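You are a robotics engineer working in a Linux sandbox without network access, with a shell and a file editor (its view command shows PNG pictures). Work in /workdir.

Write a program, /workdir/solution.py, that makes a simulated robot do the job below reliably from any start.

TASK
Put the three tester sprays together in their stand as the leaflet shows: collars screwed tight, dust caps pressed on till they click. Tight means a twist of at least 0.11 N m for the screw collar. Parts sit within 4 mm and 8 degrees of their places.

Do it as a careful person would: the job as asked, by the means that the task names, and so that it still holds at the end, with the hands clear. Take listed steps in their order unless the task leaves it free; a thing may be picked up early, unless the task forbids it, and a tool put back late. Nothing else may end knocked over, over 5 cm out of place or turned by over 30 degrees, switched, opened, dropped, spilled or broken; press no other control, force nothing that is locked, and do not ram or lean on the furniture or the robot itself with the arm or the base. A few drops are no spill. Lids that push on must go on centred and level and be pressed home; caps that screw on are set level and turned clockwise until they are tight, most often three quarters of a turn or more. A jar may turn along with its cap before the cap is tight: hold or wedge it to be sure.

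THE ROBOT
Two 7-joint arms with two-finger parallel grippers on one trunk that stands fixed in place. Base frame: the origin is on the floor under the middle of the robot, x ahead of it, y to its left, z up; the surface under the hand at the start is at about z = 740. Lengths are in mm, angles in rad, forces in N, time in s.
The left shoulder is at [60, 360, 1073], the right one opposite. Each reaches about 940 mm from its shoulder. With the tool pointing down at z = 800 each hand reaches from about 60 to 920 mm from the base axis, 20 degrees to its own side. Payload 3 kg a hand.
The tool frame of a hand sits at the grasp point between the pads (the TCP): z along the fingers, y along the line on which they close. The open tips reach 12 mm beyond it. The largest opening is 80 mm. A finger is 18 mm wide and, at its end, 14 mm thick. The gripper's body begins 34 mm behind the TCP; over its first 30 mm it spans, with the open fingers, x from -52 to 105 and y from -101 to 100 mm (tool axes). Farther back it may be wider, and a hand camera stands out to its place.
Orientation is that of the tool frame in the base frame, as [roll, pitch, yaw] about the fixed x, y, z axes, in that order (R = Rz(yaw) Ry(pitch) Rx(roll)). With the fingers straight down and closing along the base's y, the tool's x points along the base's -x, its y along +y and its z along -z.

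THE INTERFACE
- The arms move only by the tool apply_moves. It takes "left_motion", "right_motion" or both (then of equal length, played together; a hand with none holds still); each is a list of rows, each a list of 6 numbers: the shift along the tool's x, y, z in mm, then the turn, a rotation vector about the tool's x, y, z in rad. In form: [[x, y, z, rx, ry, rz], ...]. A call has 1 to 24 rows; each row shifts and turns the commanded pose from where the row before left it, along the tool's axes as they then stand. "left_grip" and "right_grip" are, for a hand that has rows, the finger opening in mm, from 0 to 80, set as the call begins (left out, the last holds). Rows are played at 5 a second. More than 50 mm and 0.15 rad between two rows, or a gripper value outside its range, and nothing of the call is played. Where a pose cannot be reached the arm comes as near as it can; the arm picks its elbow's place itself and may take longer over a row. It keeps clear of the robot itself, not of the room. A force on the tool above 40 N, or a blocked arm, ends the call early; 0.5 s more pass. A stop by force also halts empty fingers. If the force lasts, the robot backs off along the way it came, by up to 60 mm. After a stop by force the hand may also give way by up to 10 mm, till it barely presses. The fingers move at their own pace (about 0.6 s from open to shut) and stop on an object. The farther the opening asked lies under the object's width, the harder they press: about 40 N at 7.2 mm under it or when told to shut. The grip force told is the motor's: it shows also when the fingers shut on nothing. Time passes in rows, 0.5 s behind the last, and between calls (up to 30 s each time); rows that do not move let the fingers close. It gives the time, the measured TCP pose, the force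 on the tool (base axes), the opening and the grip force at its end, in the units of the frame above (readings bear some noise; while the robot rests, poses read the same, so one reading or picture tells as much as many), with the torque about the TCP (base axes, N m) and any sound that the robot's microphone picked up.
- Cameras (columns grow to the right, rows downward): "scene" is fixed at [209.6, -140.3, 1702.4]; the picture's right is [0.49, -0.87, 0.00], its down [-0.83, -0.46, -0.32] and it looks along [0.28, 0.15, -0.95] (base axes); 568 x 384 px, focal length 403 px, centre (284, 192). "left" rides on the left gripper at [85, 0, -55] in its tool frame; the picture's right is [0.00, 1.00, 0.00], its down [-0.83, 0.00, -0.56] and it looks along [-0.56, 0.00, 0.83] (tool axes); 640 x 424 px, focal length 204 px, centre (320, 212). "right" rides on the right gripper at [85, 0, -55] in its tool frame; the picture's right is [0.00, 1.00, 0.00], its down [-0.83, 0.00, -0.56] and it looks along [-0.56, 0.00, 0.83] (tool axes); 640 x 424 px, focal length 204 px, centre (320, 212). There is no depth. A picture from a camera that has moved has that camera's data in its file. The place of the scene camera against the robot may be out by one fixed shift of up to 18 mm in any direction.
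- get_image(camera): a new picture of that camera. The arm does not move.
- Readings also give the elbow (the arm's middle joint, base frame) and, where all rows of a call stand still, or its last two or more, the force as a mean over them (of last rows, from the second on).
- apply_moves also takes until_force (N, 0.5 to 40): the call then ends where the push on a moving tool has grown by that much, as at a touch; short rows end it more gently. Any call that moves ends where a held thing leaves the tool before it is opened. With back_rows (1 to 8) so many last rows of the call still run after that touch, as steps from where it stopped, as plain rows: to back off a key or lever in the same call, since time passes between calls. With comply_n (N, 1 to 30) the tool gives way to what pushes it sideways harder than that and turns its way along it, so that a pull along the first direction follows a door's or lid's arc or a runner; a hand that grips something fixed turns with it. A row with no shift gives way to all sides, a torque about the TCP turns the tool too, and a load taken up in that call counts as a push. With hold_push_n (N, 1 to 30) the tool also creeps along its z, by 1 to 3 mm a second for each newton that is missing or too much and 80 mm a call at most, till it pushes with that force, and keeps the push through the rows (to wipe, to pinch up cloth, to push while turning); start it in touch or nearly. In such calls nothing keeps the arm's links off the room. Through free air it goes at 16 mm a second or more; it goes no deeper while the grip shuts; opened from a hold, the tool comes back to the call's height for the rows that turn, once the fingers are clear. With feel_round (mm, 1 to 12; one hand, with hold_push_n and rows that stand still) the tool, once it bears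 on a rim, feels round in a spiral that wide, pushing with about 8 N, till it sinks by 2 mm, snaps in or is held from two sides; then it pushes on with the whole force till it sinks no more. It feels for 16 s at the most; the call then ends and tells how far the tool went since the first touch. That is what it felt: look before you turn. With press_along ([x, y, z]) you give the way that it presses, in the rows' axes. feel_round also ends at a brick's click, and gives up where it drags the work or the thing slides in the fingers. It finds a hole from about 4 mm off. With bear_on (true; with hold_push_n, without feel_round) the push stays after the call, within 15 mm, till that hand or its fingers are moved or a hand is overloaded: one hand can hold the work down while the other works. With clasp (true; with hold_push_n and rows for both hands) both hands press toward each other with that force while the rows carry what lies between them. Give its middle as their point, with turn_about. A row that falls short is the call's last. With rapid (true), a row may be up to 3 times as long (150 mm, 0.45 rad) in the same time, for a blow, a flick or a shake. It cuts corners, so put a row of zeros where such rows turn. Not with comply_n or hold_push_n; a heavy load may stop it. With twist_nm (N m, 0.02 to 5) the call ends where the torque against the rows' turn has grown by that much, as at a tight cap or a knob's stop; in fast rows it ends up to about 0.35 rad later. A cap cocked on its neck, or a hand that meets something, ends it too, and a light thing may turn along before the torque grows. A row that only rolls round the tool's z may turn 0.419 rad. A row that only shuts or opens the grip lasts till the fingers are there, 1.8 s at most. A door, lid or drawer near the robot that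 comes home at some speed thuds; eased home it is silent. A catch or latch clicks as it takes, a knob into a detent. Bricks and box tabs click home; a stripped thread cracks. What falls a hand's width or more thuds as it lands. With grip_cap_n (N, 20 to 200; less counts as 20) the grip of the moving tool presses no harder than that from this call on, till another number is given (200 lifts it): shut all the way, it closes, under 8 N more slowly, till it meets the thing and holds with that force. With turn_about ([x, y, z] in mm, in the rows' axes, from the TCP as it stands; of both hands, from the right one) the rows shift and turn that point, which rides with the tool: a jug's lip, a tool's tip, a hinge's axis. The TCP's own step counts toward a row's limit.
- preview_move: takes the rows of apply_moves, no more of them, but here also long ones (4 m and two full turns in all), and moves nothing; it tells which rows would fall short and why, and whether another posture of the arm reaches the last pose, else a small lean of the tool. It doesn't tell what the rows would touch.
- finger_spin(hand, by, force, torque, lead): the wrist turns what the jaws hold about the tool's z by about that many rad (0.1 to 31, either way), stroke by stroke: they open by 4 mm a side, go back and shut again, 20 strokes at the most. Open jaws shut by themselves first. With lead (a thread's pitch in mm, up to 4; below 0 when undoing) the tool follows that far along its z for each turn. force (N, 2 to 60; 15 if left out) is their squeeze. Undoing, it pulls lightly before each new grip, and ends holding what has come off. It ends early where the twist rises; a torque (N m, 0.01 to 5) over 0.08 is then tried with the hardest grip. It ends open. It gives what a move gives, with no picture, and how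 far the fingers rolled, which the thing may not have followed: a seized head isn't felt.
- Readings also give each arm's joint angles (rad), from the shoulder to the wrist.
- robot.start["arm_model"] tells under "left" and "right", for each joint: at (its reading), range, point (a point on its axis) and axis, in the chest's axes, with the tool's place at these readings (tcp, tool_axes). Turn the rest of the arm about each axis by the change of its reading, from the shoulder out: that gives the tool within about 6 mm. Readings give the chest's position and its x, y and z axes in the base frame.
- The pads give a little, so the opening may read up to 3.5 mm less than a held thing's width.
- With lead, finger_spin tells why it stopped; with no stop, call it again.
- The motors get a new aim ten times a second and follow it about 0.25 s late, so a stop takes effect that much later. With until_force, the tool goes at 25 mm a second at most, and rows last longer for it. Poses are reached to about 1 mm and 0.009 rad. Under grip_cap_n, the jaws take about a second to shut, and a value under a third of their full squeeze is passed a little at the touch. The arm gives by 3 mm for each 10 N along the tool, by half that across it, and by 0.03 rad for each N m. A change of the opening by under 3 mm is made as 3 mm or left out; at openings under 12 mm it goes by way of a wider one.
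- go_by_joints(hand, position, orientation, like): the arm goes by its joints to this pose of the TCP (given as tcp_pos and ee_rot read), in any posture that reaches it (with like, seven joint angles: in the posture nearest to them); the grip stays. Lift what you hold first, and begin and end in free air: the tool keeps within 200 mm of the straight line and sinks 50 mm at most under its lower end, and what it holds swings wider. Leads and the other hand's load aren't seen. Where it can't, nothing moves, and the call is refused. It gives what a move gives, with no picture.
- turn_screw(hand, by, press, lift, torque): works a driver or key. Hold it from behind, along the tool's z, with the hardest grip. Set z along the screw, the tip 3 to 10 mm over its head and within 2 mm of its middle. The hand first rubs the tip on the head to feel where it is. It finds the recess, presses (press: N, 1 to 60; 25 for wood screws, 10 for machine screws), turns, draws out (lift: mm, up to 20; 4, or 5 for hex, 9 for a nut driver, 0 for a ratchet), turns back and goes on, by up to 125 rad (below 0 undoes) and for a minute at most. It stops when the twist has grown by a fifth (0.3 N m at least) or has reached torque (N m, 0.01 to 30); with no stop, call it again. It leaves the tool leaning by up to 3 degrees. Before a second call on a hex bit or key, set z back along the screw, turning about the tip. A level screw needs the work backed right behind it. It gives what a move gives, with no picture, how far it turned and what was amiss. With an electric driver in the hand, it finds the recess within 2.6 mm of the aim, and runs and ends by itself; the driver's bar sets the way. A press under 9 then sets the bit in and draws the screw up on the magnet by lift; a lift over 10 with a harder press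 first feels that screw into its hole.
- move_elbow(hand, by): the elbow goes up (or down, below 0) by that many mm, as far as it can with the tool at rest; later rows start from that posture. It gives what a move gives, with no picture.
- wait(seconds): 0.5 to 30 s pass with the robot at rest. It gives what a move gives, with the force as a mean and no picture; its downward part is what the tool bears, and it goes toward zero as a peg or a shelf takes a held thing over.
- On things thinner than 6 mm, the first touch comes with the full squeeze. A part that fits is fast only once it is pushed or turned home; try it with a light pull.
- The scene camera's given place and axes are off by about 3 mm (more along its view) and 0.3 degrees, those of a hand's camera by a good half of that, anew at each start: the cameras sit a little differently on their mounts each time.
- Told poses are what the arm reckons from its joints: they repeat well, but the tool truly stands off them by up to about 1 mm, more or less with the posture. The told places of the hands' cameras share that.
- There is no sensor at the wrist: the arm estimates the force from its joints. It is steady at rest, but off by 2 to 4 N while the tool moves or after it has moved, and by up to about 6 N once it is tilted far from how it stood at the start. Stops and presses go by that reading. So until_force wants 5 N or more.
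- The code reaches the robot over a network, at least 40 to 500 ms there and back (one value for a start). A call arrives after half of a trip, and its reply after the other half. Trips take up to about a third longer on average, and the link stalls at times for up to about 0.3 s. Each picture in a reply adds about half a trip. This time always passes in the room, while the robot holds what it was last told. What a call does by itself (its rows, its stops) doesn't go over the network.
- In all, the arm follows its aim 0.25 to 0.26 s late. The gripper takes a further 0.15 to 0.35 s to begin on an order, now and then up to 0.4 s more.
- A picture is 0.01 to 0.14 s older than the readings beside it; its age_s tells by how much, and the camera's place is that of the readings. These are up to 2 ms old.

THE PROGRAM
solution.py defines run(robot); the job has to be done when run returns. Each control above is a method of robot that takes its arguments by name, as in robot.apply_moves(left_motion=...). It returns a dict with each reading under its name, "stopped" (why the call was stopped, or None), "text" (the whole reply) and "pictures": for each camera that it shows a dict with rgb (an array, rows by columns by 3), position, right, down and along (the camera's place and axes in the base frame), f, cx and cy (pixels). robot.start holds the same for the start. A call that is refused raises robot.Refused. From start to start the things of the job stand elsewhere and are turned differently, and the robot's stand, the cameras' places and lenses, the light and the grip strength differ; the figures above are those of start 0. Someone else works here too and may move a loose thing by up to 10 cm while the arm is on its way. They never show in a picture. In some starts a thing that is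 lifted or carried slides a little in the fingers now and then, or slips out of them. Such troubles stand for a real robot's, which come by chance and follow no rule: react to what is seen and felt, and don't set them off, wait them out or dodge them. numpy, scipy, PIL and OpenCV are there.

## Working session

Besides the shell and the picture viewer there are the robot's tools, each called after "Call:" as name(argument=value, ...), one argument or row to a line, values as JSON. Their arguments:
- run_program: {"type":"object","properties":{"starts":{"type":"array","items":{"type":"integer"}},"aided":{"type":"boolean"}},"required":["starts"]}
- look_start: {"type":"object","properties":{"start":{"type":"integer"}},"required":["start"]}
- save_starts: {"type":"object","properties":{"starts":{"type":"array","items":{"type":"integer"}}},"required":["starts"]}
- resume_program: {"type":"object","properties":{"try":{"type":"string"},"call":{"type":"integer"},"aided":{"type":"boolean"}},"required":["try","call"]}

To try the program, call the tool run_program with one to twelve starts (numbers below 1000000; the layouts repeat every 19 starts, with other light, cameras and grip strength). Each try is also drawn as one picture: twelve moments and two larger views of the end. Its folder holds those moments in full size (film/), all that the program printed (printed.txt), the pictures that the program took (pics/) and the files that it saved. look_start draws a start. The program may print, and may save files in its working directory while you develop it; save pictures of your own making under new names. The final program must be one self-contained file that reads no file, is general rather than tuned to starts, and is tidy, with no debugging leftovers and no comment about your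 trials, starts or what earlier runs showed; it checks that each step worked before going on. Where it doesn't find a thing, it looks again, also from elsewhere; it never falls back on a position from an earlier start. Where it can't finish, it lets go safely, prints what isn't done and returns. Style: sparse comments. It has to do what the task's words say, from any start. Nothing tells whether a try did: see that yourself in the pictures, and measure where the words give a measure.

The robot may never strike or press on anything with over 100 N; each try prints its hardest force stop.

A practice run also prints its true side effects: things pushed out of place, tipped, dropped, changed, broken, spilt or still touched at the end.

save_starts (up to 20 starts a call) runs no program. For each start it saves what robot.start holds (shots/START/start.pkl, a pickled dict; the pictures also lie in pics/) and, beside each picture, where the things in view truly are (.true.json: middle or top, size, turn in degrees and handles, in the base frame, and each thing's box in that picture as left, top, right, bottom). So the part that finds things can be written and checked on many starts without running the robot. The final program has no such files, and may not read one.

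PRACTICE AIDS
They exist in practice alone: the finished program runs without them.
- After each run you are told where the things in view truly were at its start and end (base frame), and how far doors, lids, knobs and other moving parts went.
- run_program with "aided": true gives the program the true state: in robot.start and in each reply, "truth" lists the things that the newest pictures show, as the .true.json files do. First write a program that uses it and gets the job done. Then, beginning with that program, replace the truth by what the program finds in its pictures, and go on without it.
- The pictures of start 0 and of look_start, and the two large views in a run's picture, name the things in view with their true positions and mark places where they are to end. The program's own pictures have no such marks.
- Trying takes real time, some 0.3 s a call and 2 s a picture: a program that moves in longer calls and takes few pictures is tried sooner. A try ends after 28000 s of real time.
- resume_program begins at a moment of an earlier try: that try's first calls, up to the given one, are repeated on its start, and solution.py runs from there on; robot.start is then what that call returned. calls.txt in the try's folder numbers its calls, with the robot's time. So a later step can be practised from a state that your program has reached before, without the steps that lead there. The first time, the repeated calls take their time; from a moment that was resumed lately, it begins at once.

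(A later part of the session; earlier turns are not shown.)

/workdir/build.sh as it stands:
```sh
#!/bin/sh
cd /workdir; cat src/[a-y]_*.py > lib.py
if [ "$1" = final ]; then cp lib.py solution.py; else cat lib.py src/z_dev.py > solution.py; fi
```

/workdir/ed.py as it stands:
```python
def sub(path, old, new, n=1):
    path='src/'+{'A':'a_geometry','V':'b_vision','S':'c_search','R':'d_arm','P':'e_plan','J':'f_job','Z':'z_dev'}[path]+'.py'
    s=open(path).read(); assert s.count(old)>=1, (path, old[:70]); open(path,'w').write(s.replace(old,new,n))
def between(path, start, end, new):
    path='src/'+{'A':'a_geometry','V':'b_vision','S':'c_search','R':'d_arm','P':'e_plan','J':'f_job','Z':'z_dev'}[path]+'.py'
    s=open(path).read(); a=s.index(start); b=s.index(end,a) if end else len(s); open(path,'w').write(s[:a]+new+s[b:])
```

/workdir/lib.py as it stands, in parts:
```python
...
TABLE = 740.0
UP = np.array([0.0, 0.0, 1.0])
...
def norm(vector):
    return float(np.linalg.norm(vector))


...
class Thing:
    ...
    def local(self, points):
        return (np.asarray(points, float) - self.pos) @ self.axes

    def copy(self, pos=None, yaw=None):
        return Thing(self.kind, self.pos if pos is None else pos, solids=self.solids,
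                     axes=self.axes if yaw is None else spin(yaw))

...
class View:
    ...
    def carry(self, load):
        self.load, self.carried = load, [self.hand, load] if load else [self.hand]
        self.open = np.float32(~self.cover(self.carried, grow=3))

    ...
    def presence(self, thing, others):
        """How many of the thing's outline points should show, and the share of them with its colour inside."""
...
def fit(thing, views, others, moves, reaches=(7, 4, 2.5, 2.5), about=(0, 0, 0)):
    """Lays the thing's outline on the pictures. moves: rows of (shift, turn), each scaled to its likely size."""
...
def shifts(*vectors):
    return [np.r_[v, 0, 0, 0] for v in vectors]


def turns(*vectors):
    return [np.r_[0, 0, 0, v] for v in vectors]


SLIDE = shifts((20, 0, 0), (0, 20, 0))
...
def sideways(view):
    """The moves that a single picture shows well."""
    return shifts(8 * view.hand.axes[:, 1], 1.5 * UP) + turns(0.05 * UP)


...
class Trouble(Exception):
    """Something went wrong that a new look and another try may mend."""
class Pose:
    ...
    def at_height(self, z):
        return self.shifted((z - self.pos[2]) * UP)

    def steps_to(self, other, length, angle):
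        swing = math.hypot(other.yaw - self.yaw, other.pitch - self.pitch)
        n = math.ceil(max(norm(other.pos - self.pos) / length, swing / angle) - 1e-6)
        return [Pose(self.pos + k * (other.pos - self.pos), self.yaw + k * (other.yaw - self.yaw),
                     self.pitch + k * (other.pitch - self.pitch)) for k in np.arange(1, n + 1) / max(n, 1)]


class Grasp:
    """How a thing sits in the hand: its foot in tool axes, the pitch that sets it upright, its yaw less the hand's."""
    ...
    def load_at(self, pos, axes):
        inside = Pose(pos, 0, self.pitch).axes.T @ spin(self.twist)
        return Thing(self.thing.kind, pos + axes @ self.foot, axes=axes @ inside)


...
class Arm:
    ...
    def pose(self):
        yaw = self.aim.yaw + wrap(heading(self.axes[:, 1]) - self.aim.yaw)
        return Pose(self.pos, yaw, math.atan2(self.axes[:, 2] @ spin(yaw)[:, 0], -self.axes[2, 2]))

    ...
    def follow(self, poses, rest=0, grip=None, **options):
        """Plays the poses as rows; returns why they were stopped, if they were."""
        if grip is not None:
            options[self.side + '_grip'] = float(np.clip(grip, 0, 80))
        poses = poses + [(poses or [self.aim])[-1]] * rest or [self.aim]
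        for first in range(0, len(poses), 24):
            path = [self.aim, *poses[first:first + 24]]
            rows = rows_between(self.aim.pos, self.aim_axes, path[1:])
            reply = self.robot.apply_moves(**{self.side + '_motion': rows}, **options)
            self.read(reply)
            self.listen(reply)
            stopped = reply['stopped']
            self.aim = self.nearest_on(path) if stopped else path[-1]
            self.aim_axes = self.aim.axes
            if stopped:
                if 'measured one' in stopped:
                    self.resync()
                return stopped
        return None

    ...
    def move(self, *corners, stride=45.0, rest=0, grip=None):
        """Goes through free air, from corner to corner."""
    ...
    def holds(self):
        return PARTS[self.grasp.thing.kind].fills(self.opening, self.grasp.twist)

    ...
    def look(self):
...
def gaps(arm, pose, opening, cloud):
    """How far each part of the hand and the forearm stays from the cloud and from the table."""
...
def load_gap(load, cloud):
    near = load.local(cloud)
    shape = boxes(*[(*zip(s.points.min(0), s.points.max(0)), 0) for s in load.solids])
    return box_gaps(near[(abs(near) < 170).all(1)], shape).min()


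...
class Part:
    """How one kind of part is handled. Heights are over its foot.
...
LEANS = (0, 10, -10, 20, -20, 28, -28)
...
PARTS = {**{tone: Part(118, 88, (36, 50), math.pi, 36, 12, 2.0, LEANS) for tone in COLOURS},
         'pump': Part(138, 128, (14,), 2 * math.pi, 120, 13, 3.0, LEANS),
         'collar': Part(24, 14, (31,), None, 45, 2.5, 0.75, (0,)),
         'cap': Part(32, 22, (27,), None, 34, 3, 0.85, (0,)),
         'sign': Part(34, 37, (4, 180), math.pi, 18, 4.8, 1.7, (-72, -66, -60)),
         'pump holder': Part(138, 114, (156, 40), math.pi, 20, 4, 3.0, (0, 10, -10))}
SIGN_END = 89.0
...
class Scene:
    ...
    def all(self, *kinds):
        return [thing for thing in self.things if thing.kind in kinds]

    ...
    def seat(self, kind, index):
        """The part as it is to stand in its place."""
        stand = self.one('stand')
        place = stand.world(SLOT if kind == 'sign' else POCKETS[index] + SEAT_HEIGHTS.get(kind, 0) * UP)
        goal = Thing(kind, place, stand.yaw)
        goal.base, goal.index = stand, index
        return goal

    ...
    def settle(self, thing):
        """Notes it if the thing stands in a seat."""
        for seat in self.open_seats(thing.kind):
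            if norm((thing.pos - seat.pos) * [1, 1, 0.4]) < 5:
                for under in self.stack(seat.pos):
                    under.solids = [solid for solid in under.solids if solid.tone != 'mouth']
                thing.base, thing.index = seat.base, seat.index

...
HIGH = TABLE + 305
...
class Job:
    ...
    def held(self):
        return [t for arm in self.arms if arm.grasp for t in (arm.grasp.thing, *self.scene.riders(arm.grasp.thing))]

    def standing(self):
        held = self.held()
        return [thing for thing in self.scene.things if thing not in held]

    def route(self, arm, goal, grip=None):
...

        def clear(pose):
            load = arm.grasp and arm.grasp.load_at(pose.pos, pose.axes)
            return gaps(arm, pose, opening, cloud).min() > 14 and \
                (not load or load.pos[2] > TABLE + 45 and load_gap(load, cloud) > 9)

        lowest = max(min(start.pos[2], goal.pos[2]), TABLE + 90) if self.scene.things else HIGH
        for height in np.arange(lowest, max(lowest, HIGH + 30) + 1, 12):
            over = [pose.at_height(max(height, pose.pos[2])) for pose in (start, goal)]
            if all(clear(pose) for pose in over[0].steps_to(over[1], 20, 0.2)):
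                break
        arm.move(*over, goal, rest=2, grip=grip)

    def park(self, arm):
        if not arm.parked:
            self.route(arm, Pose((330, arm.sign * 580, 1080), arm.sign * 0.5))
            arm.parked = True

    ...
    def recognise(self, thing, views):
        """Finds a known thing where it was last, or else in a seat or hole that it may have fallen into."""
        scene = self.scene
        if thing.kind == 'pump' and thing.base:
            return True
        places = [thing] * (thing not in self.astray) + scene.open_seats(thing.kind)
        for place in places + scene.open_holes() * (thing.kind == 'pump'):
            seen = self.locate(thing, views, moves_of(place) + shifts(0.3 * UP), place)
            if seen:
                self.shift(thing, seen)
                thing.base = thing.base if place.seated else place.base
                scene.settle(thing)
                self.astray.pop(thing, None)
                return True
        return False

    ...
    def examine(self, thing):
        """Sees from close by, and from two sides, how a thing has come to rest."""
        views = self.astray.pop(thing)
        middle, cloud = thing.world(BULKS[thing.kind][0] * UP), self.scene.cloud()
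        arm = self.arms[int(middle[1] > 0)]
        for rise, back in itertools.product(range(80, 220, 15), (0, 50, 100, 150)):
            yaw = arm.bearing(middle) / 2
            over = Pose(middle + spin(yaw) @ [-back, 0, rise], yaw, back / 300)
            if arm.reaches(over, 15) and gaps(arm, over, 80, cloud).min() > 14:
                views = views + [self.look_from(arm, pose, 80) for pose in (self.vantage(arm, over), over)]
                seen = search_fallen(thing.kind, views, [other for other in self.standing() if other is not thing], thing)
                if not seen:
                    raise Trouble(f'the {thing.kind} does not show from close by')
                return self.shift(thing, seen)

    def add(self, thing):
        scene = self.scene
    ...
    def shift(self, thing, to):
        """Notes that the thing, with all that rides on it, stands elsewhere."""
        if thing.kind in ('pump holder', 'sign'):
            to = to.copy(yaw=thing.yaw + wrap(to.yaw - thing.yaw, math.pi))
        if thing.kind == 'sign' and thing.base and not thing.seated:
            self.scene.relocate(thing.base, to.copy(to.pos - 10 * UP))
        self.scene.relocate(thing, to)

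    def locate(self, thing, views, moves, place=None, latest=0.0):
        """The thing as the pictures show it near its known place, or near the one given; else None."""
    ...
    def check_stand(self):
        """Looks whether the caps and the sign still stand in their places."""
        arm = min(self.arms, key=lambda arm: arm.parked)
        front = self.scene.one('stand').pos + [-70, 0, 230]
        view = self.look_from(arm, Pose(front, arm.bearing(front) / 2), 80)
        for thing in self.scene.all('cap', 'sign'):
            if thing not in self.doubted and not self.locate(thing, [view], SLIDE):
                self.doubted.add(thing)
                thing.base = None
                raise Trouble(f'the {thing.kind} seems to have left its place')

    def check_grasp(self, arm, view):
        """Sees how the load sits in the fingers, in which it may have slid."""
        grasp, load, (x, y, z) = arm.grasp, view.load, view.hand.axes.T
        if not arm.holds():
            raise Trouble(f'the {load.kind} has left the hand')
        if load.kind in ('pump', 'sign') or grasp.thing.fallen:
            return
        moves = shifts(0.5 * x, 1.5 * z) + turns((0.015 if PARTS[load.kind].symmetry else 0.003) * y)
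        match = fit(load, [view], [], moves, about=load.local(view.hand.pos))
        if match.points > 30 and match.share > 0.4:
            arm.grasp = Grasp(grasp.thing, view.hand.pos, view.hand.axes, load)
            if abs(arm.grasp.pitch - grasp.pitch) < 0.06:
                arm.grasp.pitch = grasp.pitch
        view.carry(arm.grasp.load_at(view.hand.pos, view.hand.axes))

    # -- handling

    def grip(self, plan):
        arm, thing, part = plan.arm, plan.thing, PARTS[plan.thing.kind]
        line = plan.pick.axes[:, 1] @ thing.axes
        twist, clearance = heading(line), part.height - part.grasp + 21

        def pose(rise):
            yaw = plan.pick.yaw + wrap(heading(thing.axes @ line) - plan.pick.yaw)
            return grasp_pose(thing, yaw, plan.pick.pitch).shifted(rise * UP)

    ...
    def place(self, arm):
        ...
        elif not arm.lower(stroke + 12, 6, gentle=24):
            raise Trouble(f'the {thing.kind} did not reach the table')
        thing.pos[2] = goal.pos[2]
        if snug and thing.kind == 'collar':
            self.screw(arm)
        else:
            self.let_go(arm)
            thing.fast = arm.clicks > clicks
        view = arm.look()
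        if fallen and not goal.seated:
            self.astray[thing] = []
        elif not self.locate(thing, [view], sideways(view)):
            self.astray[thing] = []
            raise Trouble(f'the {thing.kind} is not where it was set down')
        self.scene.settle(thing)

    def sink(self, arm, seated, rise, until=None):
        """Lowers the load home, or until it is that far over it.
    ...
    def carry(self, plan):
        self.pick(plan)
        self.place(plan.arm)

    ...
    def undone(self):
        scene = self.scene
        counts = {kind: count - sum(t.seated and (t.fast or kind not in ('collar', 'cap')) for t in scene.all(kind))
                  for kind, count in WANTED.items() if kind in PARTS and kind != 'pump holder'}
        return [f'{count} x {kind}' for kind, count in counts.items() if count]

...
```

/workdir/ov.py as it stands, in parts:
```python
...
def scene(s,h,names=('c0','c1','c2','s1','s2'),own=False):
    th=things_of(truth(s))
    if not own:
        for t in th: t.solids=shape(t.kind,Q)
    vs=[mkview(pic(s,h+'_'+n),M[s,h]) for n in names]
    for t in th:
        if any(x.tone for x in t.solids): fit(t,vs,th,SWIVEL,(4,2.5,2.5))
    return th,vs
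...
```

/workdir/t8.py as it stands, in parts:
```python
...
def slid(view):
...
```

```bash
cd /workdir && cat > /tmp/e1.py <<'E'
from ed import *
sub('V' if False else 'V','''    """The moves that a single picture shows well."""
    return shifts(8 * view.hand.axes[:, 1], 1.5 * UP) + turns(0.05 * UP)''','''    """The moves that a single picture shows well."""
    return shifts(8 * view.hand.axes[:, 1], (1.5 if view.hand.axes[2, 2] < -0.5 else 0.2) * UP) + turns(0.05 * UP)''')
sub('P',"'pump holder': Part(138, 114, (156, 40),","'pump holder': Part(138, 121, (156, 43),")
sub('P',"'pump': Part(138, 128, (14,), 2 * math.pi, 120, 13, 3.0, LEANS)","'pump': Part(138, 128, (14,), 2 * math.pi, 120, 19, 3.0, LEANS)")
between('J','''        def clear(pose):''','''    def park(self, arm):''','''        def clear(pose):
            load = arm.grasp and arm.grasp.load_at(pose.pos, pose.axes)
            return gaps(arm, pose, opening, cloud).min() > 14 and \\
                (not load or load.pos[2] > TABLE + 45 and load_gap(load.copy(load.pos - 10 * UP), cloud) > 9)

        lowest = max(min(start.pos[2], goal.pos[2]), TABLE + 90) if self.scene.things else HIGH
        for height in np.arange(lowest, max(lowest, HIGH + 30) + 1, 12):
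            over = [pose.at_height(max(height, pose.pos[2])) for pose in (start, goal)]
            if all(clear(pose) for pose in over[0].steps_to(over[1], 20, 0.2)):
                break
        if grip and gaps(arm, start, opening, cloud).min() < 8:
            arm.move(over[0])
        arm.move(*over, goal, rest=2, grip=grip)

''')
sub('J','''            if thing not in self.doubted and not self.locate(thing, [view], SLIDE):''','''            shown, _ = view.presence(thing, self.standing())
            if shown > 40 and thing not in self.doubted and not self.locate(thing, [view], SLIDE):''')
between('J','''    def check_grasp(self''','''    # -- handling''','''    def check_grasp(self, arm, view):
        """Sees how the load sits in the fingers, in which it may have slid."""
        grasp, held, (x, y, z) = arm.grasp, view.load, view.hand.axes.T
        if not arm.holds():
            raise Trouble(f'the {held.kind} has left the hand')
        if held.kind == 'sign' or grasp.thing.fallen:
            return
        moves, trials = shifts(1.5 * z), []
        if held.kind != 'pump':
            moves += shifts(0.5 * x) + turns((0.015 if PARTS[held.kind].symmetry else 0.003) * y)
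        for slide in range(0, 21, 5):
            view.carry(held.copy(held.pos - slide * UP))
            match = fit(view.load, [view], [], moves, about=view.load.local(view.hand.pos))
            trials.append((match.merit * (1 if slide else 2.5), match, view.load))
        _, match, load = max(trials, key=lambda trial: trial[0])
        if match.points > 30 and match.share > 0.4 and (held.kind != 'pump' or held.pos[2] - load.pos[2] > 8):
            arm.grasp = Grasp(grasp.thing, view.hand.pos, view.hand.axes, load)
            if abs(arm.grasp.pitch - grasp.pitch) < 0.06:
                arm.grasp.pitch = grasp.pitch
        view.carry(arm.grasp.load_at(view.hand.pos, view.hand.axes))

''')
E
PYTHONPATH=. python3 /tmp/e1.py && grep -n "not where it was set down" -B3 -A6 runs/022_start9/log.txt | cut -c1-170 | head -30;  grep -h "TROUBLE" runs/022_*/log.txt | cut -d' ' -f3- | sort | uniq -c; cat runs/022_*/printed.txt | sort | uniq -c
```

```text
307-#363 783s     r 1 {'grip': 0.0} [707.3 -70.1 871.3] yaw -0.960 F [-0.8 1.2 -1.4] Mz 0.14 op 30.60 
308-#365 786s     r 1 {'grip': 40.0} [707.4 -70.0 872.1] yaw -0.852 F [-1.0 2.1 0.1] Mz 0.03 op 40.30 
309-#367 787s   locate collar 1 False n 15 sh 0.29 0.35 d [0.0 0.0] 0.0 at [708.1 -70.8 857.0] TRUE[-0.1 0.8 0.0] dyaw 51.7 tilt 0
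310:#367 787s TROUBLE in place the collar is not where it was set down
311-#367 787s WITHDRAW  real 1478
312-#369 790s     r 1 {'grip': 52.3} [707.1 -70.2 915.8] yaw -0.852 F [-0.9 0.4 -2.6] Mz -0.07 op 52.60 
313-#370 793s SURVEY  real 1482
314-#371 797s     r 19 {'grip': 80.0} [400.5 -170.8 1046.2] yaw 3.138 F [-0.2 2.2 0.2] Mz 0.08 op 79.90 
315-#373 800s     r 8 {'grip': 80.0} [660.3 -170.5 1045.7] yaw 3.139 F [0.1 4.0 -0.2] Mz -0.05 op 79.90 
316-#375 803s     r 10 {'grip': 80.0} [560.1 -0.2 1046.3] yaw -2.093 F [0.1 1.4 0.5] Mz 0.04 op 79.90 
      2 TROUBLE in pick the hand touched something on its way down to the pump holder
      1 TROUBLE in pick the right arm was stopped: stopped in row 2 (right hand): the held thing left the tool; the commanded pose is now the measured one
      1 TROUBLE in place the collar is not where it was set down
      1 TROUBLE in place the left arm was stopped: stopped in row 6 (left hand): the held thing left the tool; the commanded pose is now the measured one
      2 TROUBLE in place the pump did not reach its place
      7 TROUBLE in place the sign is not where it was set down
      2 TROUBLE in sink the pump did not reach its place
     10 All parts are in place.
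      1 Trouble: the collar is not where it was set down.
      2 Trouble: the hand touched something on its way down to the pump holder.
      1 Trouble: the left arm was stopped: stopped in row 6 (left hand): the held thing left the tool; the commanded pose is now the measured one.
      2 Trouble: the pump did not reach its place.
      1 Trouble: the right arm fell short.
      1 Trouble: the right arm was stopped: stopped in row 2 (right hand): the held thing left the tool; the commanded pose is now the measured one.
      7 Trouble: the sign is not where it was set down.
      1 Trouble: the sign seems to have left its place.
```

```bash
cd /workdir && cat > /tmp/e2.py <<'E'
from ed import *
sub('J','''        view = arm.look()
        if fallen and not goal.seated:
            self.astray[thing] = []
        elif not self.locate(thing, [view], sideways(view)):
            self.astray[thing] = []
            raise Trouble(f'the {thing.kind} is not where it was set down')
        self.scene.settle(thing)''','''        if fallen and not goal.seated:
            self.astray[thing] = []
        elif not thing.fast:
            view = arm.look()
            if not self.locate(thing, [view], sideways(view)):
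                self.astray[thing] = []
                raise Trouble(f'the {thing.kind} is not where it was set down')
        self.scene.settle(thing)''')
sub('J','''                return self.shift(thing, seen)

''','''                self.shift(thing, seen)
                return self.scene.settle(thing)

''')
sub('P',"if norm((thing.pos - seat.pos) * [1, 1, 0.4]) < 5:","if norm((thing.pos - seat.pos) * [1, 1, 0.4]) < 5 and not thing.fallen:")
sub('R','''            reply = self.robot.apply_moves(**{self.side + '_motion': rows}, **options)
''','''            try:
                reply = self.robot.apply_moves(**{self.side + '_motion': rows}, **options)
            except self.robot.Refused as refusal:
                raise Trouble(f'a move of the {self.side} arm was refused: {refusal}')
''')
sub('J','''        return [f'{count} x {kind}' for kind, count in counts.items() if count]''','''        return [f'{count} x {kind}' for kind, count in counts.items() if count] + \\
            ['the pump holder back in its place'] * ('pump holder' in self.homes)''')
E
PYTHONPATH=. python3 /tmp/e2.py && ./build.sh && cat pl4.py st.py; grep -n "left the tool" -B6 -A3 runs/020_start8/log.txt runs/020_start10/log.txt runs/021_start24/log.txt runs/022_start8/log.txt | cut -d/ -f2- | cut -c1-190 | grep -v locate
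```

```text
from st import *
import glob,pickle
rng=np.random.default_rng(int(sys.argv[2])); kind=sys.argv[1]
def lying(kind,xy,yaw):
    k=COLOURS[0] if kind=='bottle' else kind
    t=Thing(k,[*xy,0],axes=spin(yaw)@turn([0,math.radians(85 if k=='pump' else 90),0])@spin(math.pi/2*(k in COLOURS)))
    t.pos+=t.pos-t.world(BULKS[k][0]*UP); t.pos[2]+=TABLE-t.skin()[:,2].min(); return t
def stage(run):
    for f in sorted(glob.glob(run+'/state*s.json')):
        j=state(f); sc=j.scene
        if any(t.seated for t in sc.all('sign')): return
        n={'pump':3+1,'collar':6+1,'cap':9+1,'bottle':1}[kind]
        if sum(t.seated for t in sc.things)>=n: return j
res=[]
if __name__=='__main__':
  for run in sorted(glob.glob('runs/020_start*')):
    j=stage(run)
    if not j: continue
    sc=j.scene; old=(sc.loose(*COLOURS) if kind=='bottle' else sc.loose(kind))[0]; seat=sc.open_seats(old.kind)[0]; sc.things.remove(old); out=[]
    for _ in range(4):
        while 1:
            t=lying(kind,(old.pos+rng.random()*(seat.pos-old.pos))[:2]+rng.normal(0,50,2),rng.random()*6.28)
            if kind=='bottle': t=Thing(old.kind,t.pos,axes=t.axes)
            if load_gap(t,sc.cloud())>1 and t.pos[0]>380: break
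        sc.things.append(t); t0=time.time()
        p=sc.plan(t,seat) if kind=='pump' else sc.plan_aside(t)
        cloud=sc.cloud([t]); any_pick=min([c for a in sc.arms for pt in STEEP_LEANS for c,_ in rate_poses(a,t,math.radians(pt),cloud)],default=None)
        out.append(f"{show(p).split(' to')[0]} ({'-' if any_pick is None else round(any_pick)})"); res.append((bool(p),any_pick is not None)); sc.things.remove(t)
    print(run[5:],' | '.join(out))
  print(kind,np.mean(res,0))
# load a saved state offline
from lib import *
import lib,json,time,sys
def state(path):
    d=json.load(open(path)); j=Job.__new__(Job); arms=[]
    for side,e in zip(('right','left'),d['arms']):
        a=Arm.__new__(Arm); a.side,a.sign=side,1 if side=='left' else -1
        a.shoulder,a.roll_range,a.mount,a.parked,a.clicks,a.grasp=np.array(e['shoulder']),e['rr'],np.array(e['mount']),e['parked'],0,None
        a.aim=Pose(*e['aim']); a.pos,a.axes,a.opening=a.aim.pos,a.aim.axes,40; arms.append(a)
    j.arms=arms; j.scene=Scene(arms); T=j.scene.things
    def mk(e):
        t=Thing(e[0],e[1],axes=np.array(e[2])); t.index,t.fast=e[4],e[5]; t.solids=t.solids[:e[6]]; return t
    T+=[mk(e) for e in d['things']]
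    for t,e in zip(T,d['things']): t.base=None if e[3] is None else T[e[3]]
    j.scene.clutter=np.array(d['clutter'],float).reshape(-1,3); j.homes={k:mk(e) for k,e in d['homes'].items()}
    return j
def show(p): return 'NONE' if p is None else f"{p.arm.side[0]} cost {p.cost:.0f} pick {math.degrees(p.pick.yaw):.0f}/{math.degrees(p.pick.pitch):.0f} place {math.degrees(p.place.yaw):.0f}/{math.degrees(p.place.pitch):.0f} to {p.goal.pos.round()}"
020_start8/log.txt-76-#70 146s     r 13 {'grip': 72.0} [729.8 -263.6 924.6] yaw 2.235 F [-1.2 1.0 0.8] Mz -0.03 op 72.20 
020_start8/log.txt-79-#74 151s     r 10 {'until_force': 8} [726.8 -261.5 828.6] yaw 2.269 F [-2.9 2.3 3.6] Mz 0.13 op 72.20 
020_start8/log.txt-80-#75 153s     r 1 {'grip': 0.0} [726.9 -261.6 828.9] yaw 2.269 F [-2.3 2.7 3.2] Mz 0.08 op 49.60 
020_start8/log.txt-81-#76 154s PLACE green real 384
020_start8/log.txt:82:#77 155s     r 11 {} [727.2 -261.0 862.1] yaw 2.276 F [-1.4 1.4 0.1] Mz -0.11 op 23.50 stopped in row 1 (right hand): the held thing left the tool; the commanded pose i
020_start8/log.txt:83:#77 155s TROUBLE in place the right arm was stopped: stopped in row 1 (right hand): the held thing left the tool; the commanded pose is now the measured one
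020_start8/log.txt-84-#77 155s WITHDRAW  real 386
020_start8/log.txt-85-#78 157s     r 1 {'grip': 35.5} [727.2 -261.1 861.7] yaw 2.276 F [-0.5 1.7 0.1] Mz -0.09 op 35.40 
020_start8/log.txt-86-#79 160s SURVEY  real 395
--
020_start8/log.txt-106-#94 193s     r 15 {'grip': 72.0} [734.6 -257.8 924.4] yaw 2.262 F [-4.0 0.7 0.5] Mz -0.02 op 71.90 
020_start8/log.txt-109-#99 199s     r 10 {'until_force': 8} [732.9 -256.7 828.2] yaw 2.271 F [-1.5 0.9 2.4] Mz 0.04 op 71.90 
020_start8/log.txt-110-#100 201s     r 1 {'grip': 0.0} [733.1 -257.1 828.3] yaw 2.271 F [-1.6 1.0 2.0] Mz 0.03 op 49.60 
020_start8/log.txt-111-#101 202s PLACE green real 504
020_start8/log.txt:112:#102 205s     r 11 {} [692.7 -138.9 903.8] yaw 2.875 F [-2.1 -1.0 2.5] Mz -0.01 op 0.00 stopped in row 7 (right hand): the held thing left the tool; the commanded pose
020_start8/log.txt:113:#102 205s TROUBLE in place the right arm was stopped: stopped in row 7 (right hand): the held thing left the tool; the commanded pose is now the measured one
020_start8/log.txt-114-#102 205s WITHDRAW  real 511
020_start8/log.txt-115-#103 206s     r 1 {'grip': 12.0} [692.8 -139.0 903.9] yaw 2.873 F [-2.2 -1.2 2.3] Mz -0.01 op 11.90 
020_start8/log.txt-116-#105 213s END real 529
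--
020_start10/log.txt-24-#33 74s     r 7 {'grip': 58.0} [708.8 -151.7 923.5] yaw -1.396 F [-0.3 -0.4 -0.4] Mz -0.02 op 57.50 
020_start10/log.txt-27-#39 83s     r 10 {'until_force': 8} [709.5 -151.2 828.5] yaw -1.447 F [-0.3 1.0 2.4] Mz 0.00 op 57.50 
020_start10/log.txt-28-#40 85s     r 1 {'grip': 0.0} [709.5 -151.3 828.6] yaw -1.445 F [-0.3 0.8 2.4] Mz 0.00 op 35.70 
020_start10/log.txt-29-#41 87s PLACE green real 222
020_start10/log.txt:30:#42 89s     r 8 {} [614.7 -29.0 919.7] yaw -1.590 F [-0.8 -0.1 0.3] Mz -0.01 op 6.50 stopped in row 8 (right hand): the held thing left the tool; the commanded pose is
020_start10/log.txt:31:#42 89s TROUBLE in place the right arm was stopped: stopped in row 8 (right hand): the held thing left the tool; the commanded pose is now the measured one
020_start10/log.txt-32-#42 89s WITHDRAW  real 229
020_start10/log.txt-33-#43 91s     r 1 {'grip': 18.5} [614.7 -29.0 919.7] yaw -1.590 F [-0.8 -1.5 0.3] Mz 0.01 op 18.10 
020_start10/log.txt-34-#44 93s SURVEY  real 234
--
022_start8/log.txt-35-#46 102s PICK purple right cost 2 at [ 649. -249.  740.] yaw -12 pitch 0 to [675.  -9. 750.] seat real 171
022_start8/log.txt-36-#47 107s     r 11 {'grip': 58.0} [648.8 -249.4 894.1] yaw -1.946 F [-1.7 1.2 0.7] Mz 0.09 op 59.70 
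022_start8/log.txt-39-#51 114s     r 10 {'until_force': 8} [648.9 -249.5 828.0] yaw 2.908 F [-2.9 -0.1 2.7] Mz 0.05 op 59.70 
022_start8/log.txt-40-#52 116s     r 1 {'grip': 0.0} [648.7 -249.5 828.2] yaw 2.909 F [-1.6 -0.5 2.4] Mz 0.03 op 35.70 
022_start8/log.txt:41:#53 117s     r 2 {} [649.7 -249.5 857.8] yaw 2.909 F [-1.1 -0.5 0.0] Mz 0.03 op 25.80 stopped in row 2 (right hand): the held thing left the tool; the commanded pose is
022_start8/log.txt:42:#53 117s TROUBLE in pick the right arm was stopped: stopped in row 2 (right hand): the held thing left the tool; the commanded pose is now the measured one
022_start8/log.txt-43-#53 117s WITHDRAW  real 191
022_start8/log.txt-44-#55 121s SET_DOWN  real 200
022_start8/log.txt-45-#57 128s     r 10 {'until_force': 6} [525.1 61.0 857.7] yaw -2.774 F [-1.6 -0.4 0.5] Mz 0.05 op 22.30 stopped in row 4 (right hand): TOUCH
```

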